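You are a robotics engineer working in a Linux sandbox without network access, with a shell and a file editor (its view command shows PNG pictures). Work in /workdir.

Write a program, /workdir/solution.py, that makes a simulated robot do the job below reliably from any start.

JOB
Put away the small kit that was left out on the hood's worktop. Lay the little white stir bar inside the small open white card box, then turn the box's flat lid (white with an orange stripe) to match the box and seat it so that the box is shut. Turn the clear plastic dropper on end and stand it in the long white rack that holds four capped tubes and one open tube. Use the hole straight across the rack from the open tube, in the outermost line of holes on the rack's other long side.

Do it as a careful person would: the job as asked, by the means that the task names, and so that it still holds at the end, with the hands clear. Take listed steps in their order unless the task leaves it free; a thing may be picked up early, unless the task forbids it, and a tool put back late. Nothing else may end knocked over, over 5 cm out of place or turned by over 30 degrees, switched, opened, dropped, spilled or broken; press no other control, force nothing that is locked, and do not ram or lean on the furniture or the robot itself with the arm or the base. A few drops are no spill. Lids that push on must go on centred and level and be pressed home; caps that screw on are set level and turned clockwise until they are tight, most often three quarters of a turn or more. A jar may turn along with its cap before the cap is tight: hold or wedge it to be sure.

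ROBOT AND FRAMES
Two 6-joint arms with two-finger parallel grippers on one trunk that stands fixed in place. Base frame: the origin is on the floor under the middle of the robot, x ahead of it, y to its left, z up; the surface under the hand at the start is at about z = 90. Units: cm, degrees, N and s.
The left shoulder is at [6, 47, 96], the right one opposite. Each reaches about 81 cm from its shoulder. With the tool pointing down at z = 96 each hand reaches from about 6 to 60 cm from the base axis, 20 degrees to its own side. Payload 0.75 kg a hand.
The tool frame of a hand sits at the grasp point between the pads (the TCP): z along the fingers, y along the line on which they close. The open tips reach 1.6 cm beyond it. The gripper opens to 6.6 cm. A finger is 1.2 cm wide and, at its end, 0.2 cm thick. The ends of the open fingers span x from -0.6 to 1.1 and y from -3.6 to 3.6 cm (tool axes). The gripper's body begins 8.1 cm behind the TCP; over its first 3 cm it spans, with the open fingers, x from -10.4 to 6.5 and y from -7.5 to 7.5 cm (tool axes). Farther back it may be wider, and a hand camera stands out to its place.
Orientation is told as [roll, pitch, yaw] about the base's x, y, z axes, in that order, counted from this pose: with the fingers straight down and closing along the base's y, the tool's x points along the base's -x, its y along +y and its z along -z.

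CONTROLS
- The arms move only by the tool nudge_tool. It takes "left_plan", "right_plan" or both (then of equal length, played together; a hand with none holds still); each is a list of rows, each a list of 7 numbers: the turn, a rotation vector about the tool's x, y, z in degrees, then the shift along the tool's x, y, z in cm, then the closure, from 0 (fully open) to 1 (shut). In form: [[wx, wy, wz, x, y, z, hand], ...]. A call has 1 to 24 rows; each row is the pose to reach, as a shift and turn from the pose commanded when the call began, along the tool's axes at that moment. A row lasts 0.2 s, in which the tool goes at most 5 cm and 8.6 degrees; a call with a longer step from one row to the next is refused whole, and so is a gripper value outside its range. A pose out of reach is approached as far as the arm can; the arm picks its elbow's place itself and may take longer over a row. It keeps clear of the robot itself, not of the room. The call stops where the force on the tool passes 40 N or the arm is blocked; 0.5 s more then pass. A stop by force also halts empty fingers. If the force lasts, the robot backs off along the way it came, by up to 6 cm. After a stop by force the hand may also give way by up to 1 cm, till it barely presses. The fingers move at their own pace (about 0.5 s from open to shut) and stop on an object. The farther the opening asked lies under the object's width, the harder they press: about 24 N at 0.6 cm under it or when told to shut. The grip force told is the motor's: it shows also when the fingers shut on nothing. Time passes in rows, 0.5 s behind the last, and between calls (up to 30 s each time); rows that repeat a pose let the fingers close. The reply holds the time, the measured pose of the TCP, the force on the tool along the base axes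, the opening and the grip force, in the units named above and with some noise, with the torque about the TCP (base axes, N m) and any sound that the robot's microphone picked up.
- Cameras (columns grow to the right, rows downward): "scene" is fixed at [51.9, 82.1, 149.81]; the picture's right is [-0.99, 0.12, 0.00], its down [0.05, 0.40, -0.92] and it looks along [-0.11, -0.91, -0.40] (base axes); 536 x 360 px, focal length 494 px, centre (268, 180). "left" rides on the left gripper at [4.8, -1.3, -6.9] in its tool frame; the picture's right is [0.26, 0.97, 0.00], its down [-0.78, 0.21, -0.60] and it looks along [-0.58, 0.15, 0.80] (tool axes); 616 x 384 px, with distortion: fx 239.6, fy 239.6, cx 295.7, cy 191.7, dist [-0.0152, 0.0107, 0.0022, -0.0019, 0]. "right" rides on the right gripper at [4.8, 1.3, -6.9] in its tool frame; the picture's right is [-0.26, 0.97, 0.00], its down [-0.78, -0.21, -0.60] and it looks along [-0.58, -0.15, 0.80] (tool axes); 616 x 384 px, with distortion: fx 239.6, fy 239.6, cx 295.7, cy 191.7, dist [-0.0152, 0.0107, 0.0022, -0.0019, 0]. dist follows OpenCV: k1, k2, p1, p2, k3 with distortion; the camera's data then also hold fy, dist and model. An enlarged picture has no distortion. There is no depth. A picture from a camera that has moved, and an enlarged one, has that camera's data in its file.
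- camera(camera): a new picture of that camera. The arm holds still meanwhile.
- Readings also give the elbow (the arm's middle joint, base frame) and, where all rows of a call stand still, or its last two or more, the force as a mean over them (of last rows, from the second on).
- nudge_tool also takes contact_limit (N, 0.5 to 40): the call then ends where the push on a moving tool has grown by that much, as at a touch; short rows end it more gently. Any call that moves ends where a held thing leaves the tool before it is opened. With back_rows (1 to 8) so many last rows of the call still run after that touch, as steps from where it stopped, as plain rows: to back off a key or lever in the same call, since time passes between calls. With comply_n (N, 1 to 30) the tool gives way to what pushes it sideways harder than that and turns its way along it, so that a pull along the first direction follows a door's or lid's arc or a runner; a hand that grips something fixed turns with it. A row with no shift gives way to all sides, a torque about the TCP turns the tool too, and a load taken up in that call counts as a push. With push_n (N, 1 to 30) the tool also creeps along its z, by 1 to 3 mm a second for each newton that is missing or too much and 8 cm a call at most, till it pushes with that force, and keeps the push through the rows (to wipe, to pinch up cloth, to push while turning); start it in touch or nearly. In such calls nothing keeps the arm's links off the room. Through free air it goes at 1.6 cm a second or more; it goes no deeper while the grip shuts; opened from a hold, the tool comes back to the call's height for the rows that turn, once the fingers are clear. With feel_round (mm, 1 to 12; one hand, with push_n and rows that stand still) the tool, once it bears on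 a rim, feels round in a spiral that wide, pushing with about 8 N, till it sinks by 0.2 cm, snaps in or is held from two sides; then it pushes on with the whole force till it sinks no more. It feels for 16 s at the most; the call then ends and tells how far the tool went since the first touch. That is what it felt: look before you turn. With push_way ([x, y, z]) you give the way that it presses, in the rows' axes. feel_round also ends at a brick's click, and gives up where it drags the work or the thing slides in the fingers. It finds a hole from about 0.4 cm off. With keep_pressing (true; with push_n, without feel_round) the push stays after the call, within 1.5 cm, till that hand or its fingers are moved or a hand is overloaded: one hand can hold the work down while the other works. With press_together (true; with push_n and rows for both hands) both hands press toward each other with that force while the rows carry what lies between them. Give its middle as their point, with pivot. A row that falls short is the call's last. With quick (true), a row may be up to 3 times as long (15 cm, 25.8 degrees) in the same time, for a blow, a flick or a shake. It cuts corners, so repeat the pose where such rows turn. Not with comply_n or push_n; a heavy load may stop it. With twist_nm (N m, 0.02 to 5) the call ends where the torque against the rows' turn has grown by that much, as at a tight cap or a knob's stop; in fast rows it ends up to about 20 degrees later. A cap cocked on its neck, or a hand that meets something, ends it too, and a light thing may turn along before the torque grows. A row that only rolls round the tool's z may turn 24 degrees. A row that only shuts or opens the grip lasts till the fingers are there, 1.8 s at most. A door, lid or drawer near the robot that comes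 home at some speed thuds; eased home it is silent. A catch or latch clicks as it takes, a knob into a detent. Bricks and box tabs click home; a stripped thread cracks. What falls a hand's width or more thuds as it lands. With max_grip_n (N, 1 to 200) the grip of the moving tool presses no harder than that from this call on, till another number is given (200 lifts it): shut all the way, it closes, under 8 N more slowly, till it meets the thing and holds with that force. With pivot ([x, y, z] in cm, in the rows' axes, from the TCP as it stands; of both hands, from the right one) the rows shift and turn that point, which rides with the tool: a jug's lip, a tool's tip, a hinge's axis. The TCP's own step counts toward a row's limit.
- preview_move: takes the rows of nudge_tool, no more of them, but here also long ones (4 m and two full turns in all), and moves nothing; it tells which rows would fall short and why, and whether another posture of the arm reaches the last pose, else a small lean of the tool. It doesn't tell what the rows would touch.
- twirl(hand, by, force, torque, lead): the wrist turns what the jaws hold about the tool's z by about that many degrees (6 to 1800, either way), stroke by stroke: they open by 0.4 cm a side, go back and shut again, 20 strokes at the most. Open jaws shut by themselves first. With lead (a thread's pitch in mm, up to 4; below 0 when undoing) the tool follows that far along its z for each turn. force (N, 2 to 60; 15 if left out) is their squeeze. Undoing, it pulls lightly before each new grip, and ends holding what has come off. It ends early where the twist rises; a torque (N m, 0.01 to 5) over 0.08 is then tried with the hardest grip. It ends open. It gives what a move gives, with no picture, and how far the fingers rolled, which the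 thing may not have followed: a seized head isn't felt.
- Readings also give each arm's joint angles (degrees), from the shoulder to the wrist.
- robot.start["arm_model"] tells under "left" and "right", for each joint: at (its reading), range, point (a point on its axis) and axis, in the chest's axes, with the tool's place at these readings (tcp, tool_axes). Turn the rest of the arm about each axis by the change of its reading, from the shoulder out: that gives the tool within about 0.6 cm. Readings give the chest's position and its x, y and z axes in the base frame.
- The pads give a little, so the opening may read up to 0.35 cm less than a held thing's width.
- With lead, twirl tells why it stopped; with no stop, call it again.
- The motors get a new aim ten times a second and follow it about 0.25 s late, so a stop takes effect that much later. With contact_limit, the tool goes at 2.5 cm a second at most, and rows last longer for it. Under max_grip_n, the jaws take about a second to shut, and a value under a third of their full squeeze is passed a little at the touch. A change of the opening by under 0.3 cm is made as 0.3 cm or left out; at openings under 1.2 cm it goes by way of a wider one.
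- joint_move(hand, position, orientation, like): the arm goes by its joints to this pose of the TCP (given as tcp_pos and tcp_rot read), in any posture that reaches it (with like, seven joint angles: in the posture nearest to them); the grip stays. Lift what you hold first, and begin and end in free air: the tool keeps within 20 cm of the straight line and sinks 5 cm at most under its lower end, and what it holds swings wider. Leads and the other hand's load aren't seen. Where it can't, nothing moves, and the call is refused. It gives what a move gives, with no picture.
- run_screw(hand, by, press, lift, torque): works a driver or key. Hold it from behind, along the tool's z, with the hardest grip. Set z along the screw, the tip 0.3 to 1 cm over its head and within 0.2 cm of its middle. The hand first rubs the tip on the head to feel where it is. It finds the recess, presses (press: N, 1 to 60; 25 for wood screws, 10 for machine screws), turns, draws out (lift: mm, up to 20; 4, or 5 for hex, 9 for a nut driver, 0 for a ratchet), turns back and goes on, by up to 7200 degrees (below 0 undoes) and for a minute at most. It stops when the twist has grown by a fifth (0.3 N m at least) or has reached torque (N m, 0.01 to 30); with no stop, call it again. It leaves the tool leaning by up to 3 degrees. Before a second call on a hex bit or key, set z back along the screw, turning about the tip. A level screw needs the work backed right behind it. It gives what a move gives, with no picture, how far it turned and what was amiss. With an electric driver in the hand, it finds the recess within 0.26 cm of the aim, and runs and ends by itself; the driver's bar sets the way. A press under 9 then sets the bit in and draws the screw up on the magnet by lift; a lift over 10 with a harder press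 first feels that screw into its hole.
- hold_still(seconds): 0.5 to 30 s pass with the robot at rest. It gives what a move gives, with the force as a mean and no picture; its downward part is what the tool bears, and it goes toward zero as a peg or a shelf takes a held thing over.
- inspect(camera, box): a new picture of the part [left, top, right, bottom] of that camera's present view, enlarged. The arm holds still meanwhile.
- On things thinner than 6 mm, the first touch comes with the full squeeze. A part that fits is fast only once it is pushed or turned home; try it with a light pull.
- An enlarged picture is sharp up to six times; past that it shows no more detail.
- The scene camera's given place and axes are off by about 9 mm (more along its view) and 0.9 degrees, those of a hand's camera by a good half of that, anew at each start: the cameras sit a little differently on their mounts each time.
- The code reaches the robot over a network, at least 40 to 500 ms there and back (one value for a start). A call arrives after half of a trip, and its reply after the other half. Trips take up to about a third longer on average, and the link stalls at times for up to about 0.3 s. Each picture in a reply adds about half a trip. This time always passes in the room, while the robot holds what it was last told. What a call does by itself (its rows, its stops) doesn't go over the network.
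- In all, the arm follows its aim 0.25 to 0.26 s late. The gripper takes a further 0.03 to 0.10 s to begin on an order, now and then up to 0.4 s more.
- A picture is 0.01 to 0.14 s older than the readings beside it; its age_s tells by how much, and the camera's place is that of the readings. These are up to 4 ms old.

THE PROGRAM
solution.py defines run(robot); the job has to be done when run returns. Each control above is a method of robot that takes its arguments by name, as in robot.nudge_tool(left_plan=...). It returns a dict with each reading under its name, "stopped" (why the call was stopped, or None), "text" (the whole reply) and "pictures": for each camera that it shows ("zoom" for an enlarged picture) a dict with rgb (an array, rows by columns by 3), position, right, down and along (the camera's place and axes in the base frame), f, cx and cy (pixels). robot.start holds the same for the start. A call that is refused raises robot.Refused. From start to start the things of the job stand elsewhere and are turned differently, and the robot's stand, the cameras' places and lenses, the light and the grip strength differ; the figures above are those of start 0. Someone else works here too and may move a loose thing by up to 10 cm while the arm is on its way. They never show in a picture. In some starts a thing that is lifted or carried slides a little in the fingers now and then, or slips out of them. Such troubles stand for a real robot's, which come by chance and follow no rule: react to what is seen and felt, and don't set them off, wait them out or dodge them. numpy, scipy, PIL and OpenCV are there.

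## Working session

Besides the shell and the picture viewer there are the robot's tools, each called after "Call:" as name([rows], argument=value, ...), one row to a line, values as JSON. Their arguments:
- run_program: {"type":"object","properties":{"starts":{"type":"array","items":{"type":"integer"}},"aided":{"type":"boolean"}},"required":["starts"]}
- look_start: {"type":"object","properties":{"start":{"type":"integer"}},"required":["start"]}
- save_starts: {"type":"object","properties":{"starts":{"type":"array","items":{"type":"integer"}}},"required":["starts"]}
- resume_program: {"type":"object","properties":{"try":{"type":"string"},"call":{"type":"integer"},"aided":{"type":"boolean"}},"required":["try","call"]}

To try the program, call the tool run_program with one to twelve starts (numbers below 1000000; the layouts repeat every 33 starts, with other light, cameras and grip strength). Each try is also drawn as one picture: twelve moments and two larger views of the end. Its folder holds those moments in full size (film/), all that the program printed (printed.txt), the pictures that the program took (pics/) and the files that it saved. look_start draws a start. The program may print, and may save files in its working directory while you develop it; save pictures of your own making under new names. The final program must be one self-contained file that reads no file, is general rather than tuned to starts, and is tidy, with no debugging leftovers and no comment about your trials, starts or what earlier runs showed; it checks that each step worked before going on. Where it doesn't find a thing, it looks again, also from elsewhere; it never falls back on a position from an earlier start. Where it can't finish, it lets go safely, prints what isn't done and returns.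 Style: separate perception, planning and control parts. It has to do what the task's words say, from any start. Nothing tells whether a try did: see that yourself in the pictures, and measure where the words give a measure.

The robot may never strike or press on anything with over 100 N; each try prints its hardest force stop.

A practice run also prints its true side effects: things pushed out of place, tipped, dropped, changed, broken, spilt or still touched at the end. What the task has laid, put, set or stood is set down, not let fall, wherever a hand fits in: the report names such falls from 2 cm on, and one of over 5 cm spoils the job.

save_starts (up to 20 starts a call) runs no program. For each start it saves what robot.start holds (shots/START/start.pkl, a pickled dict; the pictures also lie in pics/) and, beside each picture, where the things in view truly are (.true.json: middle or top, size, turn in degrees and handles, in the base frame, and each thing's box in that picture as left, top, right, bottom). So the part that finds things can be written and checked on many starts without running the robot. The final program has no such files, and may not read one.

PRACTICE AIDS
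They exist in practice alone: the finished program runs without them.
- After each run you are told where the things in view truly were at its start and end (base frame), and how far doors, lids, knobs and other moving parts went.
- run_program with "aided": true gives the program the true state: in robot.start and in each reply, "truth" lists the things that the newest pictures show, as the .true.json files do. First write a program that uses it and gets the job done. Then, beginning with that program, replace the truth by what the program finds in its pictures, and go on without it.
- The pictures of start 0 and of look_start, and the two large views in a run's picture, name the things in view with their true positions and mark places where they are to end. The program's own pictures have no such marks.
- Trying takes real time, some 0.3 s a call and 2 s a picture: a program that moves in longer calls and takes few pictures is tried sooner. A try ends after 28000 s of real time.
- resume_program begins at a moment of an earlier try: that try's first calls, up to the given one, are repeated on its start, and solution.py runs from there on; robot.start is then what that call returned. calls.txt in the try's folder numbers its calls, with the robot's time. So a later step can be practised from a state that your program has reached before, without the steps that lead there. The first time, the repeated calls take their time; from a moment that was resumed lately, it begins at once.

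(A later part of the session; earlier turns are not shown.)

Call:
run_program(starts=[81,82,83,84,85,86,87,88,89,90,91,92], aided=false)

```text
start 81: the program ran to its end; ended at 462 s after 225 calls; force stops 0; side effects: none; picture: runs/045_start81/film.png
truly, at the start (base frame, cm): stir bar middle [47.0, -15.8, 90.5], turned -29.0 degrees; indicator paper box middle [41.8, -9.0, 91.3], turned -149.0 degrees; dropper middle [55.5, -10.4, 90.7], turned -81.0 degrees; sample rack front hole top [65.2, -11.5, 90.5], turned -92.0 degrees; heat knob middle [37.9, -26.5, 96.6], turned to 0.0 degrees (shut 0.0, open 270.0); large flask middle [49.8, -31.0, 110.1], turned -104.0 degrees; stir knob middle [37.9, -36.0, 96.6], turned to 90.0 degrees (shut 0.0, open 270.0); thermometer middle [49.8, -31.4, 116.6], turned -135.0 degrees; hotplate stirrer middle [46.3, -31.2, 115.0], turned -90.0 degrees; box lid middle [43.0, 0.0, 90.1], turned -90.0 degrees; small beaker middle [65.0, 46.0, 93.6], turned -125.0 degrees; teaspoon middle [63.5, 65.5, 90.7], turned -84.0 degrees; battery balance tare key middle [70.1, 54.1, 93.6], slid to -0.0 (shut 0.0, open 0.2); rubber stopper middle [66.0, 22.0, 103.7], turned -60.0 degrees; mixer switch middle [70.1, 32.6, 92.9], turned to -11.0 degrees (shut -11.0, open 11.0); small flask middle [66.0, 22.0, 96.8], turned -60.0 degrees
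truly, at the end (base frame, cm): indicator paper box middle [42.0, -8.8, 91.3], turned -149.0 degrees; dropper middle [64.6, -10.9, 98.3], turned -104.0 degrees; sample rack front hole top [65.2, -11.4, 90.5], turned -92.0 degrees; stir knob middle [37.9, -36.0, 96.6], turned to 90.0 degrees (shut 0.0, open 270.0); heat knob middle [37.9, -26.5, 96.6], turned to 0.0 degrees (shut 0.0, open 270.0); hotplate power switch middle [44.9, -39.2, 92.9], turned to 11.0 degrees (shut -11.0, open 11.0); large flask middle [49.8, -31.0, 110.1], turned -104.0 degrees; thermometer middle [49.8, -31.4, 116.6], turned -135.0 degrees; hotplate stirrer middle [46.3, -31.2, 115.0], turned -90.0 degrees; filter flask middle [46.9, -68.6, 99.6], turned -131.0 degrees
truly, parts that move: heat knob turns from 0 (shut) to 270 (open) degrees: 0 at the start, 0 to 0 on the way, 0 at the end; stir knob turns from 0 (shut) to 270 (open) degrees: 90 at the start, 90 to 90 on the way, 90 at the end; battery balance tare key slides from 0 (shut) to 2 (open) mm: -0 at the start, -0 to -0 on the way, -0 at the end; mixer switch turns from -11 (shut) to 11 (open) degrees: -11 at the start, -11 to -11 on the way, -11 at the end; hotplate power switch turns from -11 (shut) to 11 (open) degrees: 11 at the start, 11 to 11 on the way, 11 at the end

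start 82: the program ran to its end; ended at 302 s after 175 calls; force stops 0; side effects: none; picture: runs/045_start82/film.png
truly, at the start (base frame, cm): stir bar middle [37.2, -13.3, 90.5], turned -77.0 degrees; indicator paper box middle [47.8, -19.7, 91.3], turned 33.0 degrees; dropper middle [54.2, -6.2, 90.7], turned 76.0 degrees; sample rack front hole top [65.2, -16.5, 90.5], turned -92.0 degrees; heat knob middle [37.9, -31.5, 96.6], turned to 0.0 degrees (shut 0.0, open 270.0); thermometer middle [49.8, -36.4, 116.6], turned -135.0 degrees; large flask middle [49.8, -36.0, 110.1], turned -104.0 degrees; stir knob middle [37.9, -41.0, 96.6], turned to 90.0 degrees (shut 0.0, open 270.0); hotplate stirrer middle [46.3, -36.2, 115.0], turned -90.0 degrees; box lid middle [43.0, -5.0, 90.1], turned -90.0 degrees; small beaker middle [65.0, 41.0, 93.6], turned -125.0 degrees; teaspoon middle [63.5, 60.5, 90.7], turned -84.0 degrees; battery balance tare key middle [70.1, 49.1, 93.6], slid to -0.0 (shut 0.0, open 0.2); rubber stopper middle [66.0, 17.0, 103.7], turned -60.0 degrees; mixer switch middle [70.1, 27.6, 92.9], turned to -11.0 degrees (shut -11.0, open 11.0); medium beaker middle [68.0, 73.0, 94.8], turned -62.0 degrees
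truly, at the end (base frame, cm): indicator paper box middle [47.9, -19.7, 91.3], turned 34.0 degrees; dropper middle [64.7, -15.7, 98.2], turned -110.0 degrees; sample rack front hole top [65.2, -16.4, 90.5], turned -92.0 degrees; stir knob middle [37.9, -41.0, 96.6], turned to 90.0 degrees (shut 0.0, open 270.0); heat knob middle [37.9, -31.5, 96.6], turned to 0.0 degrees (shut 0.0, open 270.0); large flask middle [49.8, -36.0, 110.1], turned -104.0 degrees; thermometer middle [49.8, -36.4, 116.6], turned -135.0 degrees; hotplate stirrer middle [46.3, -36.2, 115.0], turned -90.0 degrees; stand clamp jaw middle [47.7, -72.4, 110.9], turned to 0.3 degrees (shut 0.0, open 55.0); funnel adaptor middle [46.2, -74.3, 107.9], turned -131.0 degrees; filter funnel middle [46.5, -73.7, 118.7], turned -104.0 degrees; box lid middle [47.9, -19.7, 92.9], turned 33.0 degrees; funnel clamp middle [43.7, -77.1, 111.0], turned -131.0 degrees
truly, parts that move: heat knob turns from 0 (shut) to 270 (open) degrees: 0 at the start, 0 to 0 on the way, 0 at the end; stir knob turns from 0 (shut) to 270 (open) degrees: 90 at the start, 90 to 90 on the way, 90 at the end; battery balance tare key slides from 0 (shut) to 2 (open) mm: -0 at the start, -0 to -0 on the way, -0 at the end; mixer switch turns from -11 (shut) to 11 (open) degrees: -11 at the start, -11 to -11 on the way, -11 at the end; stand clamp jaw turns from 0 (shut) to 55 (open) degrees: 0.3 at the start, 0.3 to 0.3 on the way, 0.3 at the end

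start 83: the program ran to its end; ended at 536 s after 309 calls; force stops 0; side effects: none; picture: runs/045_start83/film.png
truly, at the start (base frame, cm): stir bar middle [39.3, -28.8, 90.5], turned 96.0 degrees; indicator paper box middle [49.0, -24.5, 91.3], turned -82.0 degrees; dropper middle [55.0, -18.0, 90.7], turned -90.0 degrees; sample rack front hole top [65.2, -21.5, 90.5], turned -92.0 degrees; heat knob middle [37.9, -36.5, 96.6], turned to 0.0 degrees (shut 0.0, open 270.0); large flask middle [49.8, -41.0, 110.1], turned -104.0 degrees; thermometer middle [49.8, -41.4, 116.6], turned -135.0 degrees; stir knob middle [37.9, -46.0, 96.6], turned to 90.0 degrees (shut 0.0, open 270.0); hotplate stirrer middle [46.3, -41.2, 115.0], turned -90.0 degrees; box lid middle [43.0, -10.0, 90.1], turned -90.0 degrees; teaspoon middle [63.5, 55.5, 90.7], turned -84.0 degrees; small beaker middle [65.0, 36.0, 93.6], turned -125.0 degrees; battery balance tare key middle [70.1, 44.0, 93.6], slid to -0.0 (shut 0.0, open 0.2); tube cap middle [70.7, -29.3, 99.9], turned -115.0 degrees; tube cap middle [70.8, -27.4, 99.9], turned -70.0 degrees; tube cap middle [70.8, -25.5, 99.9], turned -105.0 degrees
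truly, at the end (base frame, cm): indicator paper box middle [49.2, -24.6, 91.3], turned -82.0 degrees; dropper middle [64.7, -20.7, 98.2], turned -129.0 degrees; sample rack front hole top [65.2, -21.5, 90.5], turned -91.0 degrees; stir knob middle [37.9, -46.0, 96.6], turned to 90.0 degrees (shut 0.0, open 270.0); heat knob middle [37.9, -36.5, 96.6], turned to 0.0 degrees (shut 0.0, open 270.0); large flask middle [49.8, -41.0, 110.1], turned -104.0 degrees; thermometer middle [49.8, -41.4, 116.6], turned -135.0 degrees; hotplate stirrer middle [46.3, -41.2, 115.0], turned -90.0 degrees; box lid middle [49.2, -24.6, 92.9], turned -83.0 degrees
truly, parts that move: heat knob turns from 0 (shut) to 270 (open) degrees: 0 at the start, 0 to 0 on the way, 0 at the end; stir knob turns from 0 (shut) to 270 (open) degrees: 90 at the start, 90 to 90 on the way, 90 at the end; battery balance tare key slides from 0 (shut) to 2 (open) mm: -0 at the start, -0 to -0 on the way, -0 at the end
Trying again: the dropper does not stand upright in its hole.
Trying again: the dropper does not stand upright in its hole.

start 84: the program ran to its end; ended at 100 s after 46 calls; force stops 0; side effects: none; picture: runs/045_start84/film.png
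truly, at the start (base frame, cm): stir bar middle [47.8, -10.7, 90.5], turned 63.0 degrees; indicator paper box middle [37.4, -2.7, 91.4], turned 68.0 degrees; dropper middle [54.8, 4.6, 90.7], turned 100.0 degrees; sample rack front hole top [65.2, -6.5, 90.5], turned -92.0 degrees; funnel clamp middle [43.7, -67.1, 111.0], turned -131.0 degrees; funnel adaptor middle [46.2, -64.3, 107.9], turned -131.0 degrees; filter funnel middle [46.5, -63.7, 118.7], turned -104.0 degrees; stand clamp jaw middle [47.7, -62.4, 110.9], turned to 0.3 degrees (shut 0.0, open 55.0); filter flask middle [46.9, -63.6, 99.6], turned -131.0 degrees; spare hose middle [38.1, -81.2, 89.1]; retort stand middle [47.9, -61.5, 121.0], turned -90.0 degrees; box lid middle [43.0, 5.0, 90.1], turned -90.0 degrees; pliers middle [42.4, -89.0, 90.7], turned 178.0 degrees; pliers handle middle [41.3, -91.7, 90.6], turned to 0.0 degrees (shut 0.0, open 24.0); spout cap middle [56.5, -96.4, 103.2], turned -172.0 degrees; white wipe middle [44.2, -98.6, 90.1], its own corners [[38.6, -95.9, 90.1], [38.9, -95.9, 90.2], [49.8, -96.2, 90.2], [49.5, -96.2, 90.1]], 55% lying open
truly, at the end (base frame, cm): stir bar middle [47.8, -10.7, 90.5], turned 63.0 degrees; indicator paper box middle [37.4, -2.7, 91.4], turned 68.0 degrees; dropper middle [54.8, 4.6, 90.7], turned 100.0 degrees; sample rack front hole top [65.2, -6.5, 90.5], turned -92.0 degrees; funnel clamp middle [43.7, -67.1, 111.0], turned -131.0 degrees; funnel adaptor middle [46.2, -64.3, 107.9], turned -131.0 degrees; stand clamp jaw middle [47.7, -62.4, 110.9], turned to 0.3 degrees (shut 0.0, open 55.0); filter funnel middle [46.5, -63.7, 118.7], turned -104.0 degrees; stand clamp thumb screw middle [50.7, -64.2, 111.0], turned to 0.0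 degrees (shut 0.0, open 720.0); filter flask middle [46.9, -63.6, 99.6], turned -131.0 degrees; spare hose middle [38.1, -81.2, 89.1]; retort stand middle [47.9, -61.5, 121.0], turned -90.0 degrees; pliers middle [42.4, -89.0, 90.7], turned 178.0 degrees; pliers handle middle [41.3, -91.7, 90.6], turned to 0.0 degrees (shut 0.0, open 24.0); white wipe middle [44.2, -98.6, 90.1], its own corners [[38.6, -95.9, 90.1], [38.9, -95.9, 90.2], [49.8, -96.2, 90.2], [49.5, -96.2, 90.1]], 55% lying open; spout cap middle [56.5, -96.4, 103.2], turned -172.0 degrees
truly, parts that move: stand clamp jaw turns from 0 (shut) to 55 (open) degrees: 0.3 at the start, 0.3 to 0.3 on the way, 0.3 at the end; pliers handle turns from 0 (shut) to 24 (open) degrees: 0 at the start, 0 to 0 on the way, 0 at the end; stand clamp thumb screw turns from 0 (shut) to 720 (open) degrees: 0 at the start, 0 to 0 on the way, 0 at the end
Trying again: no free way was found.
Trying again: no free way was found.
Trying again: no free way was found.
Trying again: no free way was found.
Trying again: no free way was found.
Trying again: no free way was found.
Trying again: no free way was found.
Trying again: no free way was found.
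Trying again: no free way was found.
Trying again: no free way was found.
Trying again: no free way was found.
Trying again: no free way was found.
Trying again: no free way was found.
Giving up, as no free way was found. Not done: laying the stir bar in the box, shutting the box with its lid, standing the dropper in the rack.
Trying again: no free way was found.

start 85: the program ran to its end; ended at 422 s after 229 calls; force stops 0; side effects: none; picture: runs/045_start85/film.png
truly, at the start (base frame, cm): stir bar middle [45.1, -23.0, 90.5], turned -12.0 degrees; indicator paper box middle [37.4, -14.8, 91.4], turned 118.0 degrees; dropper middle [53.7, -10.8, 90.7], turned 76.0 degrees; sample rack front hole top [65.2, -16.5, 90.5], turned -92.0 degrees; heat knob middle [37.9, -31.5, 96.6], turned to 0.0 degrees (shut 0.0, open 270.0); large flask middle [49.8, -36.0, 110.1], turned -104.0 degrees; stir knob middle [37.9, -41.0, 96.6], turned to 90.0 degrees (shut 0.0, open 270.0); thermometer middle [49.8, -36.4, 116.6], turned -135.0 degrees; hotplate stirrer middle [46.3, -36.2, 115.0], turned -90.0 degrees; small beaker middle [65.0, 41.0, 93.6], turned -125.0 degrees; box lid middle [43.0, -5.0, 90.1], turned -90.0 degrees; teaspoon middle [63.5, 60.5, 90.7], turned -84.0 degrees; battery balance tare key middle [70.1, 49.1, 93.6], slid to -0.0 (shut 0.0, open 0.2); rubber stopper middle [66.0, 17.0, 103.7], turned -60.0 degrees; tube cap middle [70.7, -24.3, 99.9], turned -115.0 degrees; tube cap middle [70.8, -22.4, 99.9], turned -70.0 degrees
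truly, at the end (base frame, cm): indicator paper box middle [37.5, -14.8, 91.4], turned 118.0 degrees; dropper middle [64.7, -15.7, 98.2], turned -98.0 degrees; sample rack front hole top [65.2, -16.4, 90.5], turned -92.0 degrees; stir knob middle [37.9, -41.0, 96.6], turned to 90.0 degrees (shut 0.0, open 270.0); heat knob middle [37.9, -31.5, 96.6], turned to 0.0 degrees (shut 0.0, open 270.0); large flask middle [49.8, -36.0, 110.1], turned -104.0 degrees; thermometer middle [49.8, -36.4, 116.6], turned -135.0 degrees; hotplate stirrer middle [46.3, -36.2, 115.0], turned -90.0 degrees; box lid middle [37.5, -14.8, 92.9], turned -62.0 degrees; stand clamp jaw middle [47.7, -72.4, 110.9], turned to 0.3 degrees (shut 0.0, open 55.0); funnel adaptor middle [46.2, -74.3, 107.9], turned -131.0 degrees; filter funnel middle [46.5, -73.7, 118.7], turned -104.0 degrees; funnel clamp middle [43.7, -77.1, 111.0], turned -131.0 degrees
truly, parts that move: heat knob turns from 0 (shut) to 270 (open) degrees: 0 at the start, 0 to 0 on the way, 0 at the end; stir knob turns from 0 (shut) to 270 (open) degrees: 90 at the start, 90 to 90 on the way, 90 at the end; battery balance tare key slides from 0 (shut) to 2 (open) mm: -0 at the start, -0 to -0 on the way, -0 at the end; stand clamp jaw turns from 0 (shut) to 55 (open) degrees: 0.3 at the start, 0.3 to 0.3 on the way, 0.3 at the end
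Trying again: a move was cut short (stopped in row 12 (right hand): the held thing left the tool; the commanded pose is now the measured one).

start 86: the program ran to its end; ended at 377 s after 195 calls; force stops 0; side effects: none; picture: runs/045_start86/film.png
truly, at the start (base frame, cm): stir bar middle [46.7, -19.6, 90.5], turned -65.0 degrees; indicator paper box middle [40.6, -12.5, 91.3], turned 178.0 degrees; dropper middle [51.9, -16.2, 90.7], turned -76.0 degrees; sample rack front hole top [65.2, -16.5, 90.5], turned -92.0 degrees; heat knob middle [37.9, -31.5, 96.6], turned to 0.0 degrees (shut 0.0, open 270.0); thermometer middle [49.8, -36.4, 116.6], turned -135.0 degrees; large flask middle [49.8, -36.0, 110.1], turned -104.0 degrees; hotplate stirrer middle [46.3, -36.2, 115.0], turned -90.0 degrees; box lid middle [43.0, -5.0, 90.1], turned -90.0 degrees; small beaker middle [65.0, 41.0, 93.6], turned -125.0 degrees; teaspoon middle [63.5, 60.5, 90.7], turned -84.0 degrees; battery balance tare key middle [70.1, 49.0, 93.6], slid to -0.0 (shut 0.0, open 0.2); rubber stopper middle [66.0, 17.0, 103.7], turned -60.0 degrees; medium beaker middle [68.0, 73.0, 94.8], turned -62.0 degrees; mixer cup middle [77.0, 30.0, 100.0], slid to -0.0 (shut 0.0, open 0.4); small flask middle [66.0, 17.0, 96.8], turned -60.0 degrees
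truly, at the end (base frame, cm): indicator paper box middle [40.6, -12.4, 91.3], turned 179.0 degrees; dropper middle [64.4, -15.8, 98.2], turned -82.0 degrees; sample rack front hole top [65.1, -16.4, 90.5], turned -92.0 degrees; stir knob middle [37.9, -41.0, 96.6], turned to 90.0 degrees (shut 0.0, open 270.0); heat knob middle [37.9, -31.5, 96.6], turned to 0.0 degrees (shut 0.0, open 270.0); large flask middle [49.8, -36.0, 110.1], turned -104.0 degrees; thermometer middle [49.8, -36.4, 116.6], turned -135.0 degrees; hotplate stirrer middle [46.3, -36.2, 115.0], turned -90.0 degrees; funnel adaptor middle [46.2, -74.3, 107.9], turned -131.0 degrees; box lid middle [40.6, -12.4, 92.9], turned -1.0 degrees
truly, parts that move: heat knob turns from 0 (shut) to 270 (open) degrees: 0 at the start, 0 to 0 on the way, 0 at the end; battery balance tare key slides from 0 (shut) to 2 (open) mm: -0 at the start, -0 to -0 on the way, -0 at the end; mixer cup slides from 0 (shut) to 4 (open) mm: -0 at the start, -0 to -0 on the way, -0 at the end; stir knob turns from 0 (shut) to 270 (open) degrees: 90 at the start, 90 to 90 on the way, 90 at the end; mixer switch turns from -11 (shut) to 11 (open) degrees: -11 at the start, -11 to -11 on the way, -11 at the end; stand clamp jaw turns from 0 (shut) to 55 (open) degrees: 0.3 at the start, 0.3 to 0.3 on the way, 0.3 at the end

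start 87: the program ran to its end; ended at 524 s after 257 calls; force stops 0; side effects: none; picture: runs/045_start87/film.png
truly, at the start (base frame, cm): stir bar middle [41.4, -15.2, 90.5], turned -55.0 degrees; indicator paper box middle [56.0, -13.7, 91.3], turned -7.0 degrees; dropper middle [62.1, -12.4, 90.7], turned 90.0 degrees; sample rack front hole top [70.2, -11.5, 90.5], turned -92.0 degrees; heat knob middle [42.9, -26.5, 96.6], turned to 0.0 degrees (shut 0.0, open 270.0); stir knob middle [42.9, -36.0, 96.6], turned to 90.0 degrees (shut 0.0, open 270.0); large flask middle [54.8, -31.0, 110.1], turned -104.0 degrees; box lid middle [48.0, 0.0, 90.1], turned -90.0 degrees; thermometer middle [54.8, -31.4, 116.6], turned -135.0 degrees; hotplate stirrer middle [51.3, -31.2, 115.0], turned -90.0 degrees
truly, at the end (base frame, cm): indicator paper box middle [56.1, -13.5, 91.3], turned -8.0 degrees; dropper middle [69.6, -10.5, 98.2], turned -26.0 degrees; sample rack front hole top [70.2, -11.4, 90.5], turned -92.0 degrees; stir knob middle [42.9, -36.0, 96.6], turned to 90.0 degrees (shut 0.0, open 270.0); heat knob middle [42.9, -26.5, 96.6], turned to 0.0 degrees (shut 0.0, open 270.0); hotplate power switch middle [49.9, -39.2, 92.9], turned to 11.0 degrees (shut -11.0, open 11.0); large flask middle [54.8, -31.0, 110.1], turned -104.0 degrees; thermometer middle [54.8, -31.4, 116.6], turned -135.0 degrees; hotplate stirrer middle [51.3, -31.2, 115.0], turned -90.0 degrees; funnel clamp middle [48.7, -72.1, 111.0], turned -131.0 degrees; funnel adaptor middle [51.2, -69.3, 107.9], turned -131.0 degrees; stand clamp jaw middle [52.7, -67.4, 110.9], turned to 0.3 degrees (shut 0.0, open 55.0)
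truly, parts that move: heat knob turns from 0 (shut) to 270 (open) degrees: 0 at the start, 0 to 0 on the way, 0 at the end; stir knob turns from 0 (shut) to 270 (open) degrees: 90 at the start, 90 to 90 on the way, 90 at the end; stand clamp jaw turns from 0 (shut) to 55 (open) degrees: 0.3 at the start, 0.3 to 0.3 on the way, 0.3 at the end; hotplate power switch turns from -11 (shut) to 11 (open) degrees: 11 at the start, 11 to 11 on the way, 11 at the end
Trying again: the fingers missed the dropper.

start 88: the program ran to its end; ended at 628 s after 274 calls; force stops 1, the hardest at 40 N; side effects: none; picture: runs/045_start88/film.png
truly, at the start (base frame, cm): stir bar middle [40.6, 1.8, 90.5], turned -60.0 degrees; indicator paper box middle [40.4, -5.8, 91.3], turned 93.0 degrees; dropper middle [47.9, 5.2, 90.7], turned 63.0 degrees; sample rack front hole top [60.2, -1.5, 90.5], turned -92.0 degrees; heat knob middle [32.9, -16.5, 96.6], turned to 0.0 degrees (shut 0.0, open 270.0); rubber stopper middle [61.0, 32.0, 103.7], turned -60.0 degrees; large flask middle [44.8, -21.0, 110.1], turned -104.0 degrees; stir knob middle [32.9, -26.0, 96.6], turned to 90.0 degrees (shut 0.0, open 270.0); thermometer middle [44.8, -21.4, 116.6], turned -135.0 degrees; box lid middle [38.0, 10.0, 90.1], turned -90.0 degrees; hotplate stirrer middle [41.3, -21.2, 115.0], turned -90.0 degrees; small flask middle [61.0, 32.0, 96.8], turned -60.0 degrees; mixer switch middle [65.1, 42.6, 92.9], turned to -11.0 degrees (shut -11.0, open 11.0); tube cap middle [65.9, -3.6, 99.9], turned -120.0 degrees; sample rack middle [63.1, -0.7, 92.6], turned -92.0 degrees; blank tube middle [65.9, -1.7, 94.5], turned -90.0 degrees
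truly, at the end (base frame, cm): stir bar middle [37.1, -7.8, 90.9], turned 113.0 degrees; indicator paper box middle [37.3, -7.8, 91.3], turned 113.0 degrees; dropper middle [59.7, -0.9, 98.3], turned -86.0 degrees; sample rack front hole top [60.2, -1.4, 90.5], turned -92.0 degrees; stir knob middle [32.9, -26.0, 96.6], turned to 90.0 degrees (shut 0.0, open 270.0); heat knob middle [32.9, -16.5, 96.6], turned to 0.0 degrees (shut 0.0, open 270.0); funnel adaptor middle [41.2, -59.3, 107.9], turned -131.0 degrees; hotplate power switch middle [39.9, -29.3, 92.9], turned to 11.0 degrees (shut -11.0, open 11.0); large flask middle [44.8, -21.0, 110.1], turned -104.0 degrees; thermometer middle [44.8, -21.4, 116.6], turned -135.0 degrees; filter flask middle [41.9, -58.6, 99.6], turned -131.0 degrees; hotplate stirrer middle [41.3, -21.2, 115.0], turned -90.0 degrees; retort stand middle [42.9, -56.5, 121.0], turned -90.0 degrees; box lid middle [37.3, -7.8, 92.9], turned 113.0 degrees
truly, parts that move: heat knob turns from 0 (shut) to 270 (open) degrees: 0 at the start, 0 to 0 on the way, 0 at the end; stir knob turns from 0 (shut) to 270 (open) degrees: 90 at the start, 90 to 90 on the way, 90 at the end; mixer switch turns from -11 (shut) to 11 (open) degrees: -11 at the start, -11 to -11 on the way, -11 at the end; hotplate power switch turns from -11 (shut) to 11 (open) degrees: 11 at the start, 11 to 11 on the way, 11 at the end
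Trying again: a move was cut short (stopped in row 4 (right hand): the force on the tool passed its limit at 40 N (the readings are from after the stop); the commanded pose is now the measured one).

start 89: the program ran to its end; ended at 401 s after 215 calls; force stops 0; side effects: none; picture: runs/045_start89/film.png
truly, at the start (base frame, cm): stir bar middle [37.5, -17.5, 90.5], turned -7.0 degrees; indicator paper box middle [33.3, -7.3, 91.4], turned -7.0 degrees; dropper middle [46.9, -9.7, 90.7], turned 81.0 degrees; sample rack front hole top [60.2, -11.5, 90.5], turned -92.0 degrees; large flask middle [44.8, -31.0, 110.1], turned -104.0 degrees; heat knob middle [32.9, -26.5, 96.6], turned to 0.0 degrees (shut 0.0, open 270.0); thermometer middle [44.8, -31.4, 116.6], turned -135.0 degrees; stir knob middle [32.9, -36.0, 96.6], turned to 90.0 degrees (shut 0.0, open 270.0); hotplate stirrer middle [41.3, -31.2, 115.0], turned -90.0 degrees; small beaker middle [60.0, 46.0, 93.6], turned -125.0 degrees; battery balance tare key middle [65.1, 54.0, 93.6], slid to -0.0 (shut 0.0, open 0.2); teaspoon middle [58.5, 65.5, 90.7], turned -84.0 degrees; rubber stopper middle [61.0, 22.0, 103.7], turned -60.0 degrees; mixer switch middle [65.1, 32.6, 92.9], turned to -11.0 degrees (shut -11.0, open 11.0); box lid middle [38.0, 0.0, 90.1], turned -90.0 degrees; tube cap middle [65.7, -19.3, 99.9], turned -115.0 degrees
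truly, at the end (base frame, cm): indicator paper box middle [33.4, -7.1, 91.4], turned -6.0 degrees; dropper middle [59.5, -10.7, 98.2], turned -107.0 degrees; sample rack front hole top [60.2, -11.3, 90.5], turned -92.0 degrees; stir knob middle [32.9, -36.0, 96.6], turned to 90.0 degrees (shut 0.0, open 270.0); heat knob middle [32.9, -26.5, 96.6], turned to 0.0 degrees (shut 0.0, open 270.0); hotplate power switch middle [39.9, -39.3, 92.9], turned to 11.0 degrees (shut -11.0, open 11.0); large flask middle [44.8, -31.0, 110.1], turned -104.0 degrees; thermometer middle [44.8, -31.4, 116.6], turned -135.0 degrees; hotplate stirrer middle [41.3, -31.2, 115.0], turned -90.0 degrees; filter flask middle [41.9, -68.6, 99.6], turned -131.0 degrees; retort stand middle [42.9, -66.5, 121.0], turned -90.0 degrees; box lid middle [33.4, -7.1, 92.9], turned -7.0 degrees
truly, parts that move: heat knob turns from 0 (shut) to 270 (open) degrees: 0 at the start, 0 to 0 on the way, 0 at the end; stir knob turns from 0 (shut) to 270 (open) degrees: 90 at the start, 90 to 90 on the way, 90 at the end; battery balance tare key slides from 0 (shut) to 2 (open) mm: -0 at the start, -0 to -0 on the way, -0 at the end; mixer switch turns from -11 (shut) to 11 (open) degrees: -11 at the start, -11 to -11 on the way, -11 at the end; hotplate power switch turns from -11 (shut) to 11 (open) degrees: 11 at the start, 11 to 11 on the way, 11 at the end
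Trying again: a move was cut short (stopped in row 21 (right hand): the held thing left the tool; the commanded pose is now the measured one).

start 90: the program ran to its end; ended at 470 s after 252 calls; force stops 0; side effects: none; picture: runs/045_start90/film.png
truly, at the start (base frame, cm): stir bar middle [49.3, -20.4, 90.5], turned 111.0 degrees; indicator paper box middle [48.2, -8.0, 91.3], turned -79.0 degrees; dropper middle [54.2, -17.2, 90.7], turned 78.0 degrees; sample rack front hole top [65.2, -16.5, 90.5], turned -92.0 degrees; heat knob middle [37.9, -31.5, 96.6], turned to 0.0 degrees (shut 0.0, open 270.0); thermometer middle [49.8, -36.4, 116.6], turned -135.0 degrees; large flask middle [49.8, -36.0, 110.1], turned -104.0 degrees; stir knob middle [37.9, -41.0, 96.6], turned to 90.0 degrees (shut 0.0, open 270.0); hotplate stirrer middle [46.3, -36.2, 115.0], turned -90.0 degrees; small beaker middle [65.0, 41.0, 93.6], turned -125.0 degrees; teaspoon middle [63.5, 60.5, 90.7], turned -84.0 degrees; box lid middle [43.0, -5.0, 90.1], turned -90.0 degrees; battery balance tare key middle [70.1, 49.0, 93.6], slid to -0.0 (shut 0.0, open 0.2); rubber stopper middle [66.0, 17.0, 103.7], turned -60.0 degrees; mixer switch middle [70.1, 27.6, 92.9], turned to -11.0 degrees (shut -11.0, open 11.0); tube cap middle [70.7, -24.3, 99.9], turned -115.0 degrees
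truly, at the end (base frame, cm): indicator paper box middle [49.6, -8.9, 91.3], turned -99.0 degrees; dropper middle [64.4, -15.6, 98.2], turned -108.0 degrees; sample rack front hole top [65.0, -16.3, 90.5], turned -91.0 degrees; stir knob middle [37.9, -41.0, 96.6], turned to 90.0 degrees (shut 0.0, open 270.0); heat knob middle [37.9, -31.5, 96.6], turned to 0.0 degrees (shut 0.0, open 270.0); large flask middle [49.8, -36.0, 110.1], turned -104.0 degrees; thermometer middle [49.8, -36.4, 116.6], turned -135.0 degrees; hotplate stirrer middle [46.3, -36.2, 115.0], turned -90.0 degrees; funnel adaptor middle [46.2, -74.3, 107.9], turned -131.0 degrees; filter funnel middle [46.5, -73.8, 118.7], turned -104.0 degrees; funnel clamp middle [43.7, -77.1, 111.0], turned -131.0 degrees
truly, parts that move: heat knob turns from 0 (shut) to 270 (open) degrees: 0 at the start, 0 to 0 on the way, 0 at the end; stir knob turns from 0 (shut) to 270 (open) degrees: 90 at the start, 90 to 90 on the way, 90 at the end; battery balance tare key slides from 0 (shut) to 2 (open) mm: -0 at the start, -0 to -0 on the way, -0 at the end; mixer switch turns from -11 (shut) to 11 (open) degrees: -11 at the start, -11 to -11 on the way, -11 at the end

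start 91: the program ran to its end; ended at 371 s after 208 calls; force stops 0; side effects: none; picture: runs/045_start91/film.png
truly, at the start (base frame, cm): stir bar middle [33.8, -10.2, 90.5], turned 108.0 degrees; indicator paper box middle [43.0, -5.5, 91.3], turned 87.0 degrees; dropper middle [44.8, -18.8, 90.7], turned 166.0 degrees; sample rack front hole top [60.2, -16.5, 90.5], turned -92.0 degrees; heat knob middle [32.9, -31.5, 96.6], turned to 0.0 degrees (shut 0.0, open 270.0); thermometer middle [44.8, -36.4, 116.6], turned -135.0 degrees; large flask middle [44.8, -36.0, 110.1], turned -104.0 degrees; stir knob middle [32.9, -41.0, 96.6], turned to 90.0 degrees (shut 0.0, open 270.0); hotplate stirrer middle [41.3, -36.2, 115.0], turned -90.0 degrees; box lid middle [38.0, -5.0, 90.1], turned -90.0 degrees; hotplate power switch middle [39.9, -44.3, 92.9], turned to 11.0 degrees (shut -11.0, open 11.0); small beaker middle [60.0, 41.0, 93.6], turned -125.0 degrees; tube cap middle [65.8, -20.5, 99.9], turned -105.0 degrees; tube cap middle [65.8, -22.4, 99.9], turned -70.0 degrees; tube cap middle [65.9, -18.6, 99.9], turned -120.0 degrees; tube cap middle [65.7, -24.3, 99.9], turned -115.0 degrees
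truly, at the end (base frame, cm): indicator paper box middle [44.5, -6.1, 91.3], turned 87.0 degrees; dropper middle [59.5, -15.7, 98.2], turned -84.0 degrees; sample rack front hole top [60.2, -16.4, 90.5], turned -92.0 degrees; stir knob middle [32.9, -41.0, 96.6], turned to 90.0 degrees (shut 0.0, open 270.0); heat knob middle [32.9, -31.5, 96.6], turned to 0.0 degrees (shut 0.0, open 270.0); large flask middle [44.8, -36.0, 110.1], turned -104.0 degrees; thermometer middle [44.8, -36.4, 116.6], turned -135.0 degrees; hotplate power switch middle [39.9, -44.3, 92.9], turned to 11.0 degrees (shut -11.0, open 11.0); hotplate stirrer middle [41.3, -36.2, 115.0], turned -90.0 degrees; filter flask middle [41.9, -73.6, 99.6], turned -131.0 degrees; retort stand middle [42.9, -71.5, 121.0], turned -90.0 degrees
truly, parts that move: heat knob turns from 0 (shut) to 270 (open) degrees: 0 at the start, 0 to 0 on the way, 0 at the end; stir knob turns from 0 (shut) to 270 (open) degrees: 90 at the start, 90 to 90 on the way, 90 at the end; hotplate power switch turns from -11 (shut) to 11 (open) degrees: 11 at the start, 11 to 11 on the way, 11 at the end

start 92: the program ran to its end; ended at 426 s after 219 calls; force stops 0; side effects: none; picture: runs/045_start92/film.png
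truly, at the start (base frame, cm): stir bar middle [40.7, -15.9, 90.5], turned -27.0 degrees; indicator paper box middle [49.3, -23.7, 91.3], turned -165.0 degrees; dropper middle [51.8, -4.5, 90.7], turned 105.0 degrees; sample rack front hole top [65.2, -16.5, 90.5], turned -92.0 degrees; heat knob middle [37.9, -31.5, 96.6], turned to 0.0 degrees (shut 0.0, open 270.0); thermometer middle [49.8, -36.4, 116.6], turned -135.0 degrees; large flask middle [49.8, -36.0, 110.1], turned -104.0 degrees; hotplate stirrer middle [46.3, -36.2, 115.0], turned -90.0 degrees; box lid middle [43.0, -5.0, 90.1], turned -90.0 degrees; small beaker middle [65.0, 41.0, 93.6], turned -125.0 degrees; teaspoon middle [63.5, 60.5, 90.7], turned -84.0 degrees
truly, at the end (base frame, cm): indicator paper box middle [49.5, -22.0, 91.3], turned -145.0 degrees; dropper middle [64.6, -15.6, 98.2], turned -112.0 degrees; sample rack front hole top [65.2, -16.3, 90.5], turned -92.0 degrees; stir knob middle [37.9, -41.0, 96.6], turned to 90.0 degrees (shut 0.0, open 270.0); heat knob middle [37.9, -31.5, 96.6], turned to 0.0 degrees (shut 0.0, open 270.0); large flask middle [49.8, -36.0, 110.1], turned -104.0 degrees; thermometer middle [49.8, -36.4, 116.6], turned -135.0 degrees; hotplate stirrer middle [46.3, -36.2, 115.0], turned -90.0 degrees; box lid middle [49.5, -22.0, 92.9], turned 35.0 degrees
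truly, parts that move: heat knob turns from 0 (shut) to 270 (open) degrees: 0 at the start, 0 to 0 on the way, 0 at the end; stir knob turns from 0 (shut) to 270 (open) degrees: 90 at the start, 90 to 90 on the way, 90 at the end
```

View /workdir/runs/045_start84/film.png

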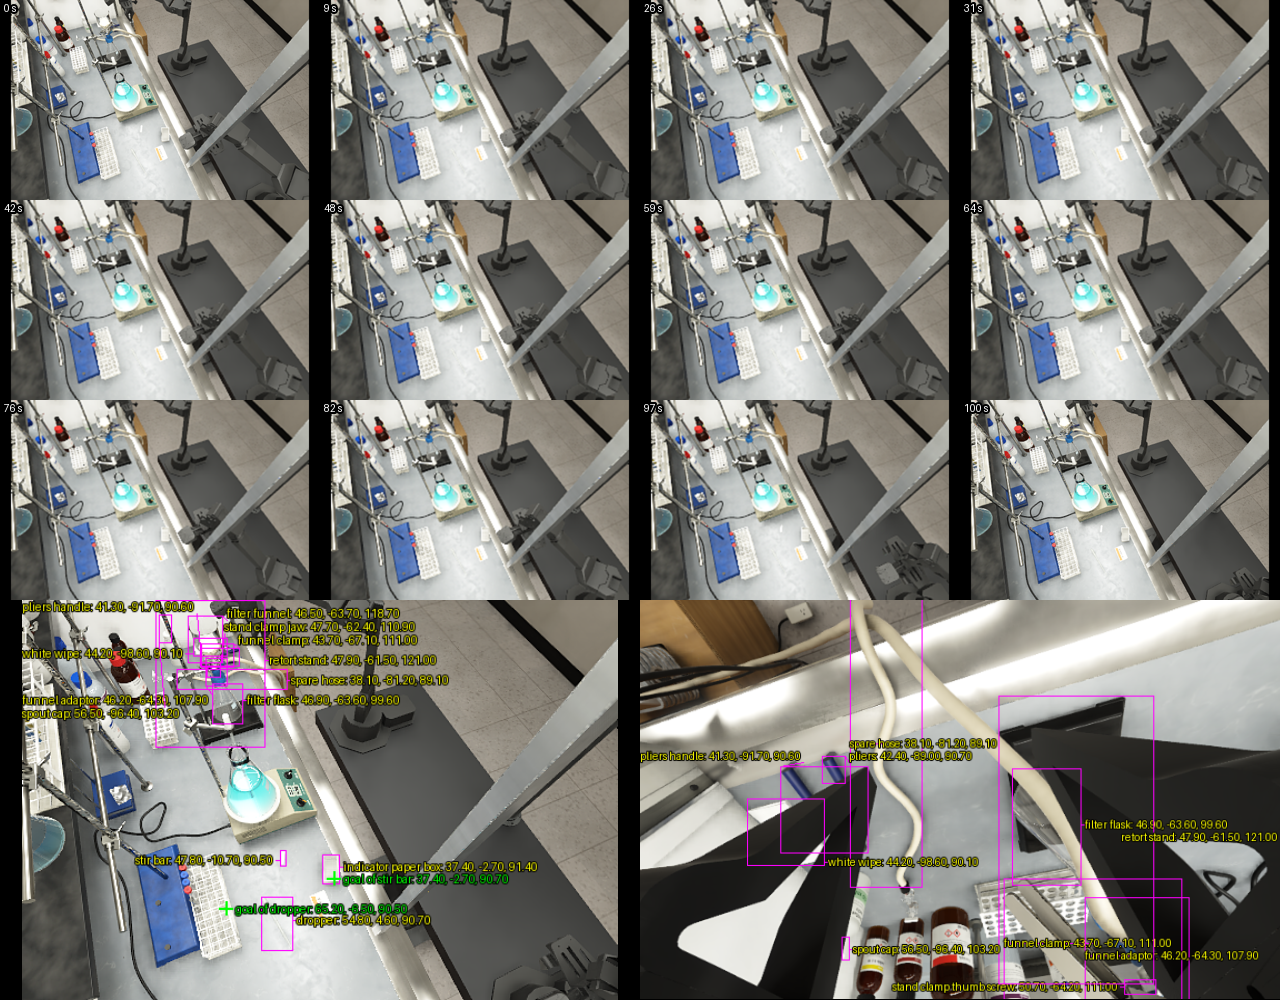

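```bash
cd /workdir; cat runs/045_start84/calls.txt | cut -c1-200; ls runs/045_start84 runs/045_start84/pics
```

```text
1 1.2 s joint_move
2 2.2 s joint_move
3 9.2 s nudge_tool
4 10.3 s joint_move
5 11.3 s joint_move
6 12.4 s joint_move
7 19.7 s nudge_tool
8 20.7 s joint_move
9 21.7 s joint_move
10 22.8 s joint_move
11 25.9 s joint_move
12 26.9 s joint_move
13 28.0 s joint_move
14 31.2 s joint_move
15 32.2 s joint_move
16 33.2 s joint_move
17 36.7 s joint_move
18 37.7 s joint_move
19 38.6 s joint_move
20 42.2 s joint_move
21 43.1 s joint_move
22 44.1 s joint_move
23 47.8 s joint_move
24 48.7 s joint_move
25 49.8 s joint_move
26 53.2 s joint_move
27 54.2 s joint_move
28 55.2 s joint_move
29 58.7 s joint_move
30 59.7 s joint_move
31 60.7 s joint_move
32 64.4 s joint_move
33 65.4 s joint_move
34 66.4 s joint_move
35 70.3 s joint_move
36 71.3 s joint_move
37 72.3 s joint_move
38 76.0 s joint_move
39 77.0 s joint_move
40 78.0 s joint_move
41 81.8 s joint_move
42 82.8 s joint_move
43 83.7 s joint_move
44 90.5 s joint_move
45 97.4 s nudge_tool
46 100.2 s nudge_tool
runs/045_start84:
calls.txt
film
film.png
pics
printed.txt
solution.py

runs/045_start84/pics:
000_left.json
000_left.png
000_right.json
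000_right.png
000_scene.json
000_scene.png
```

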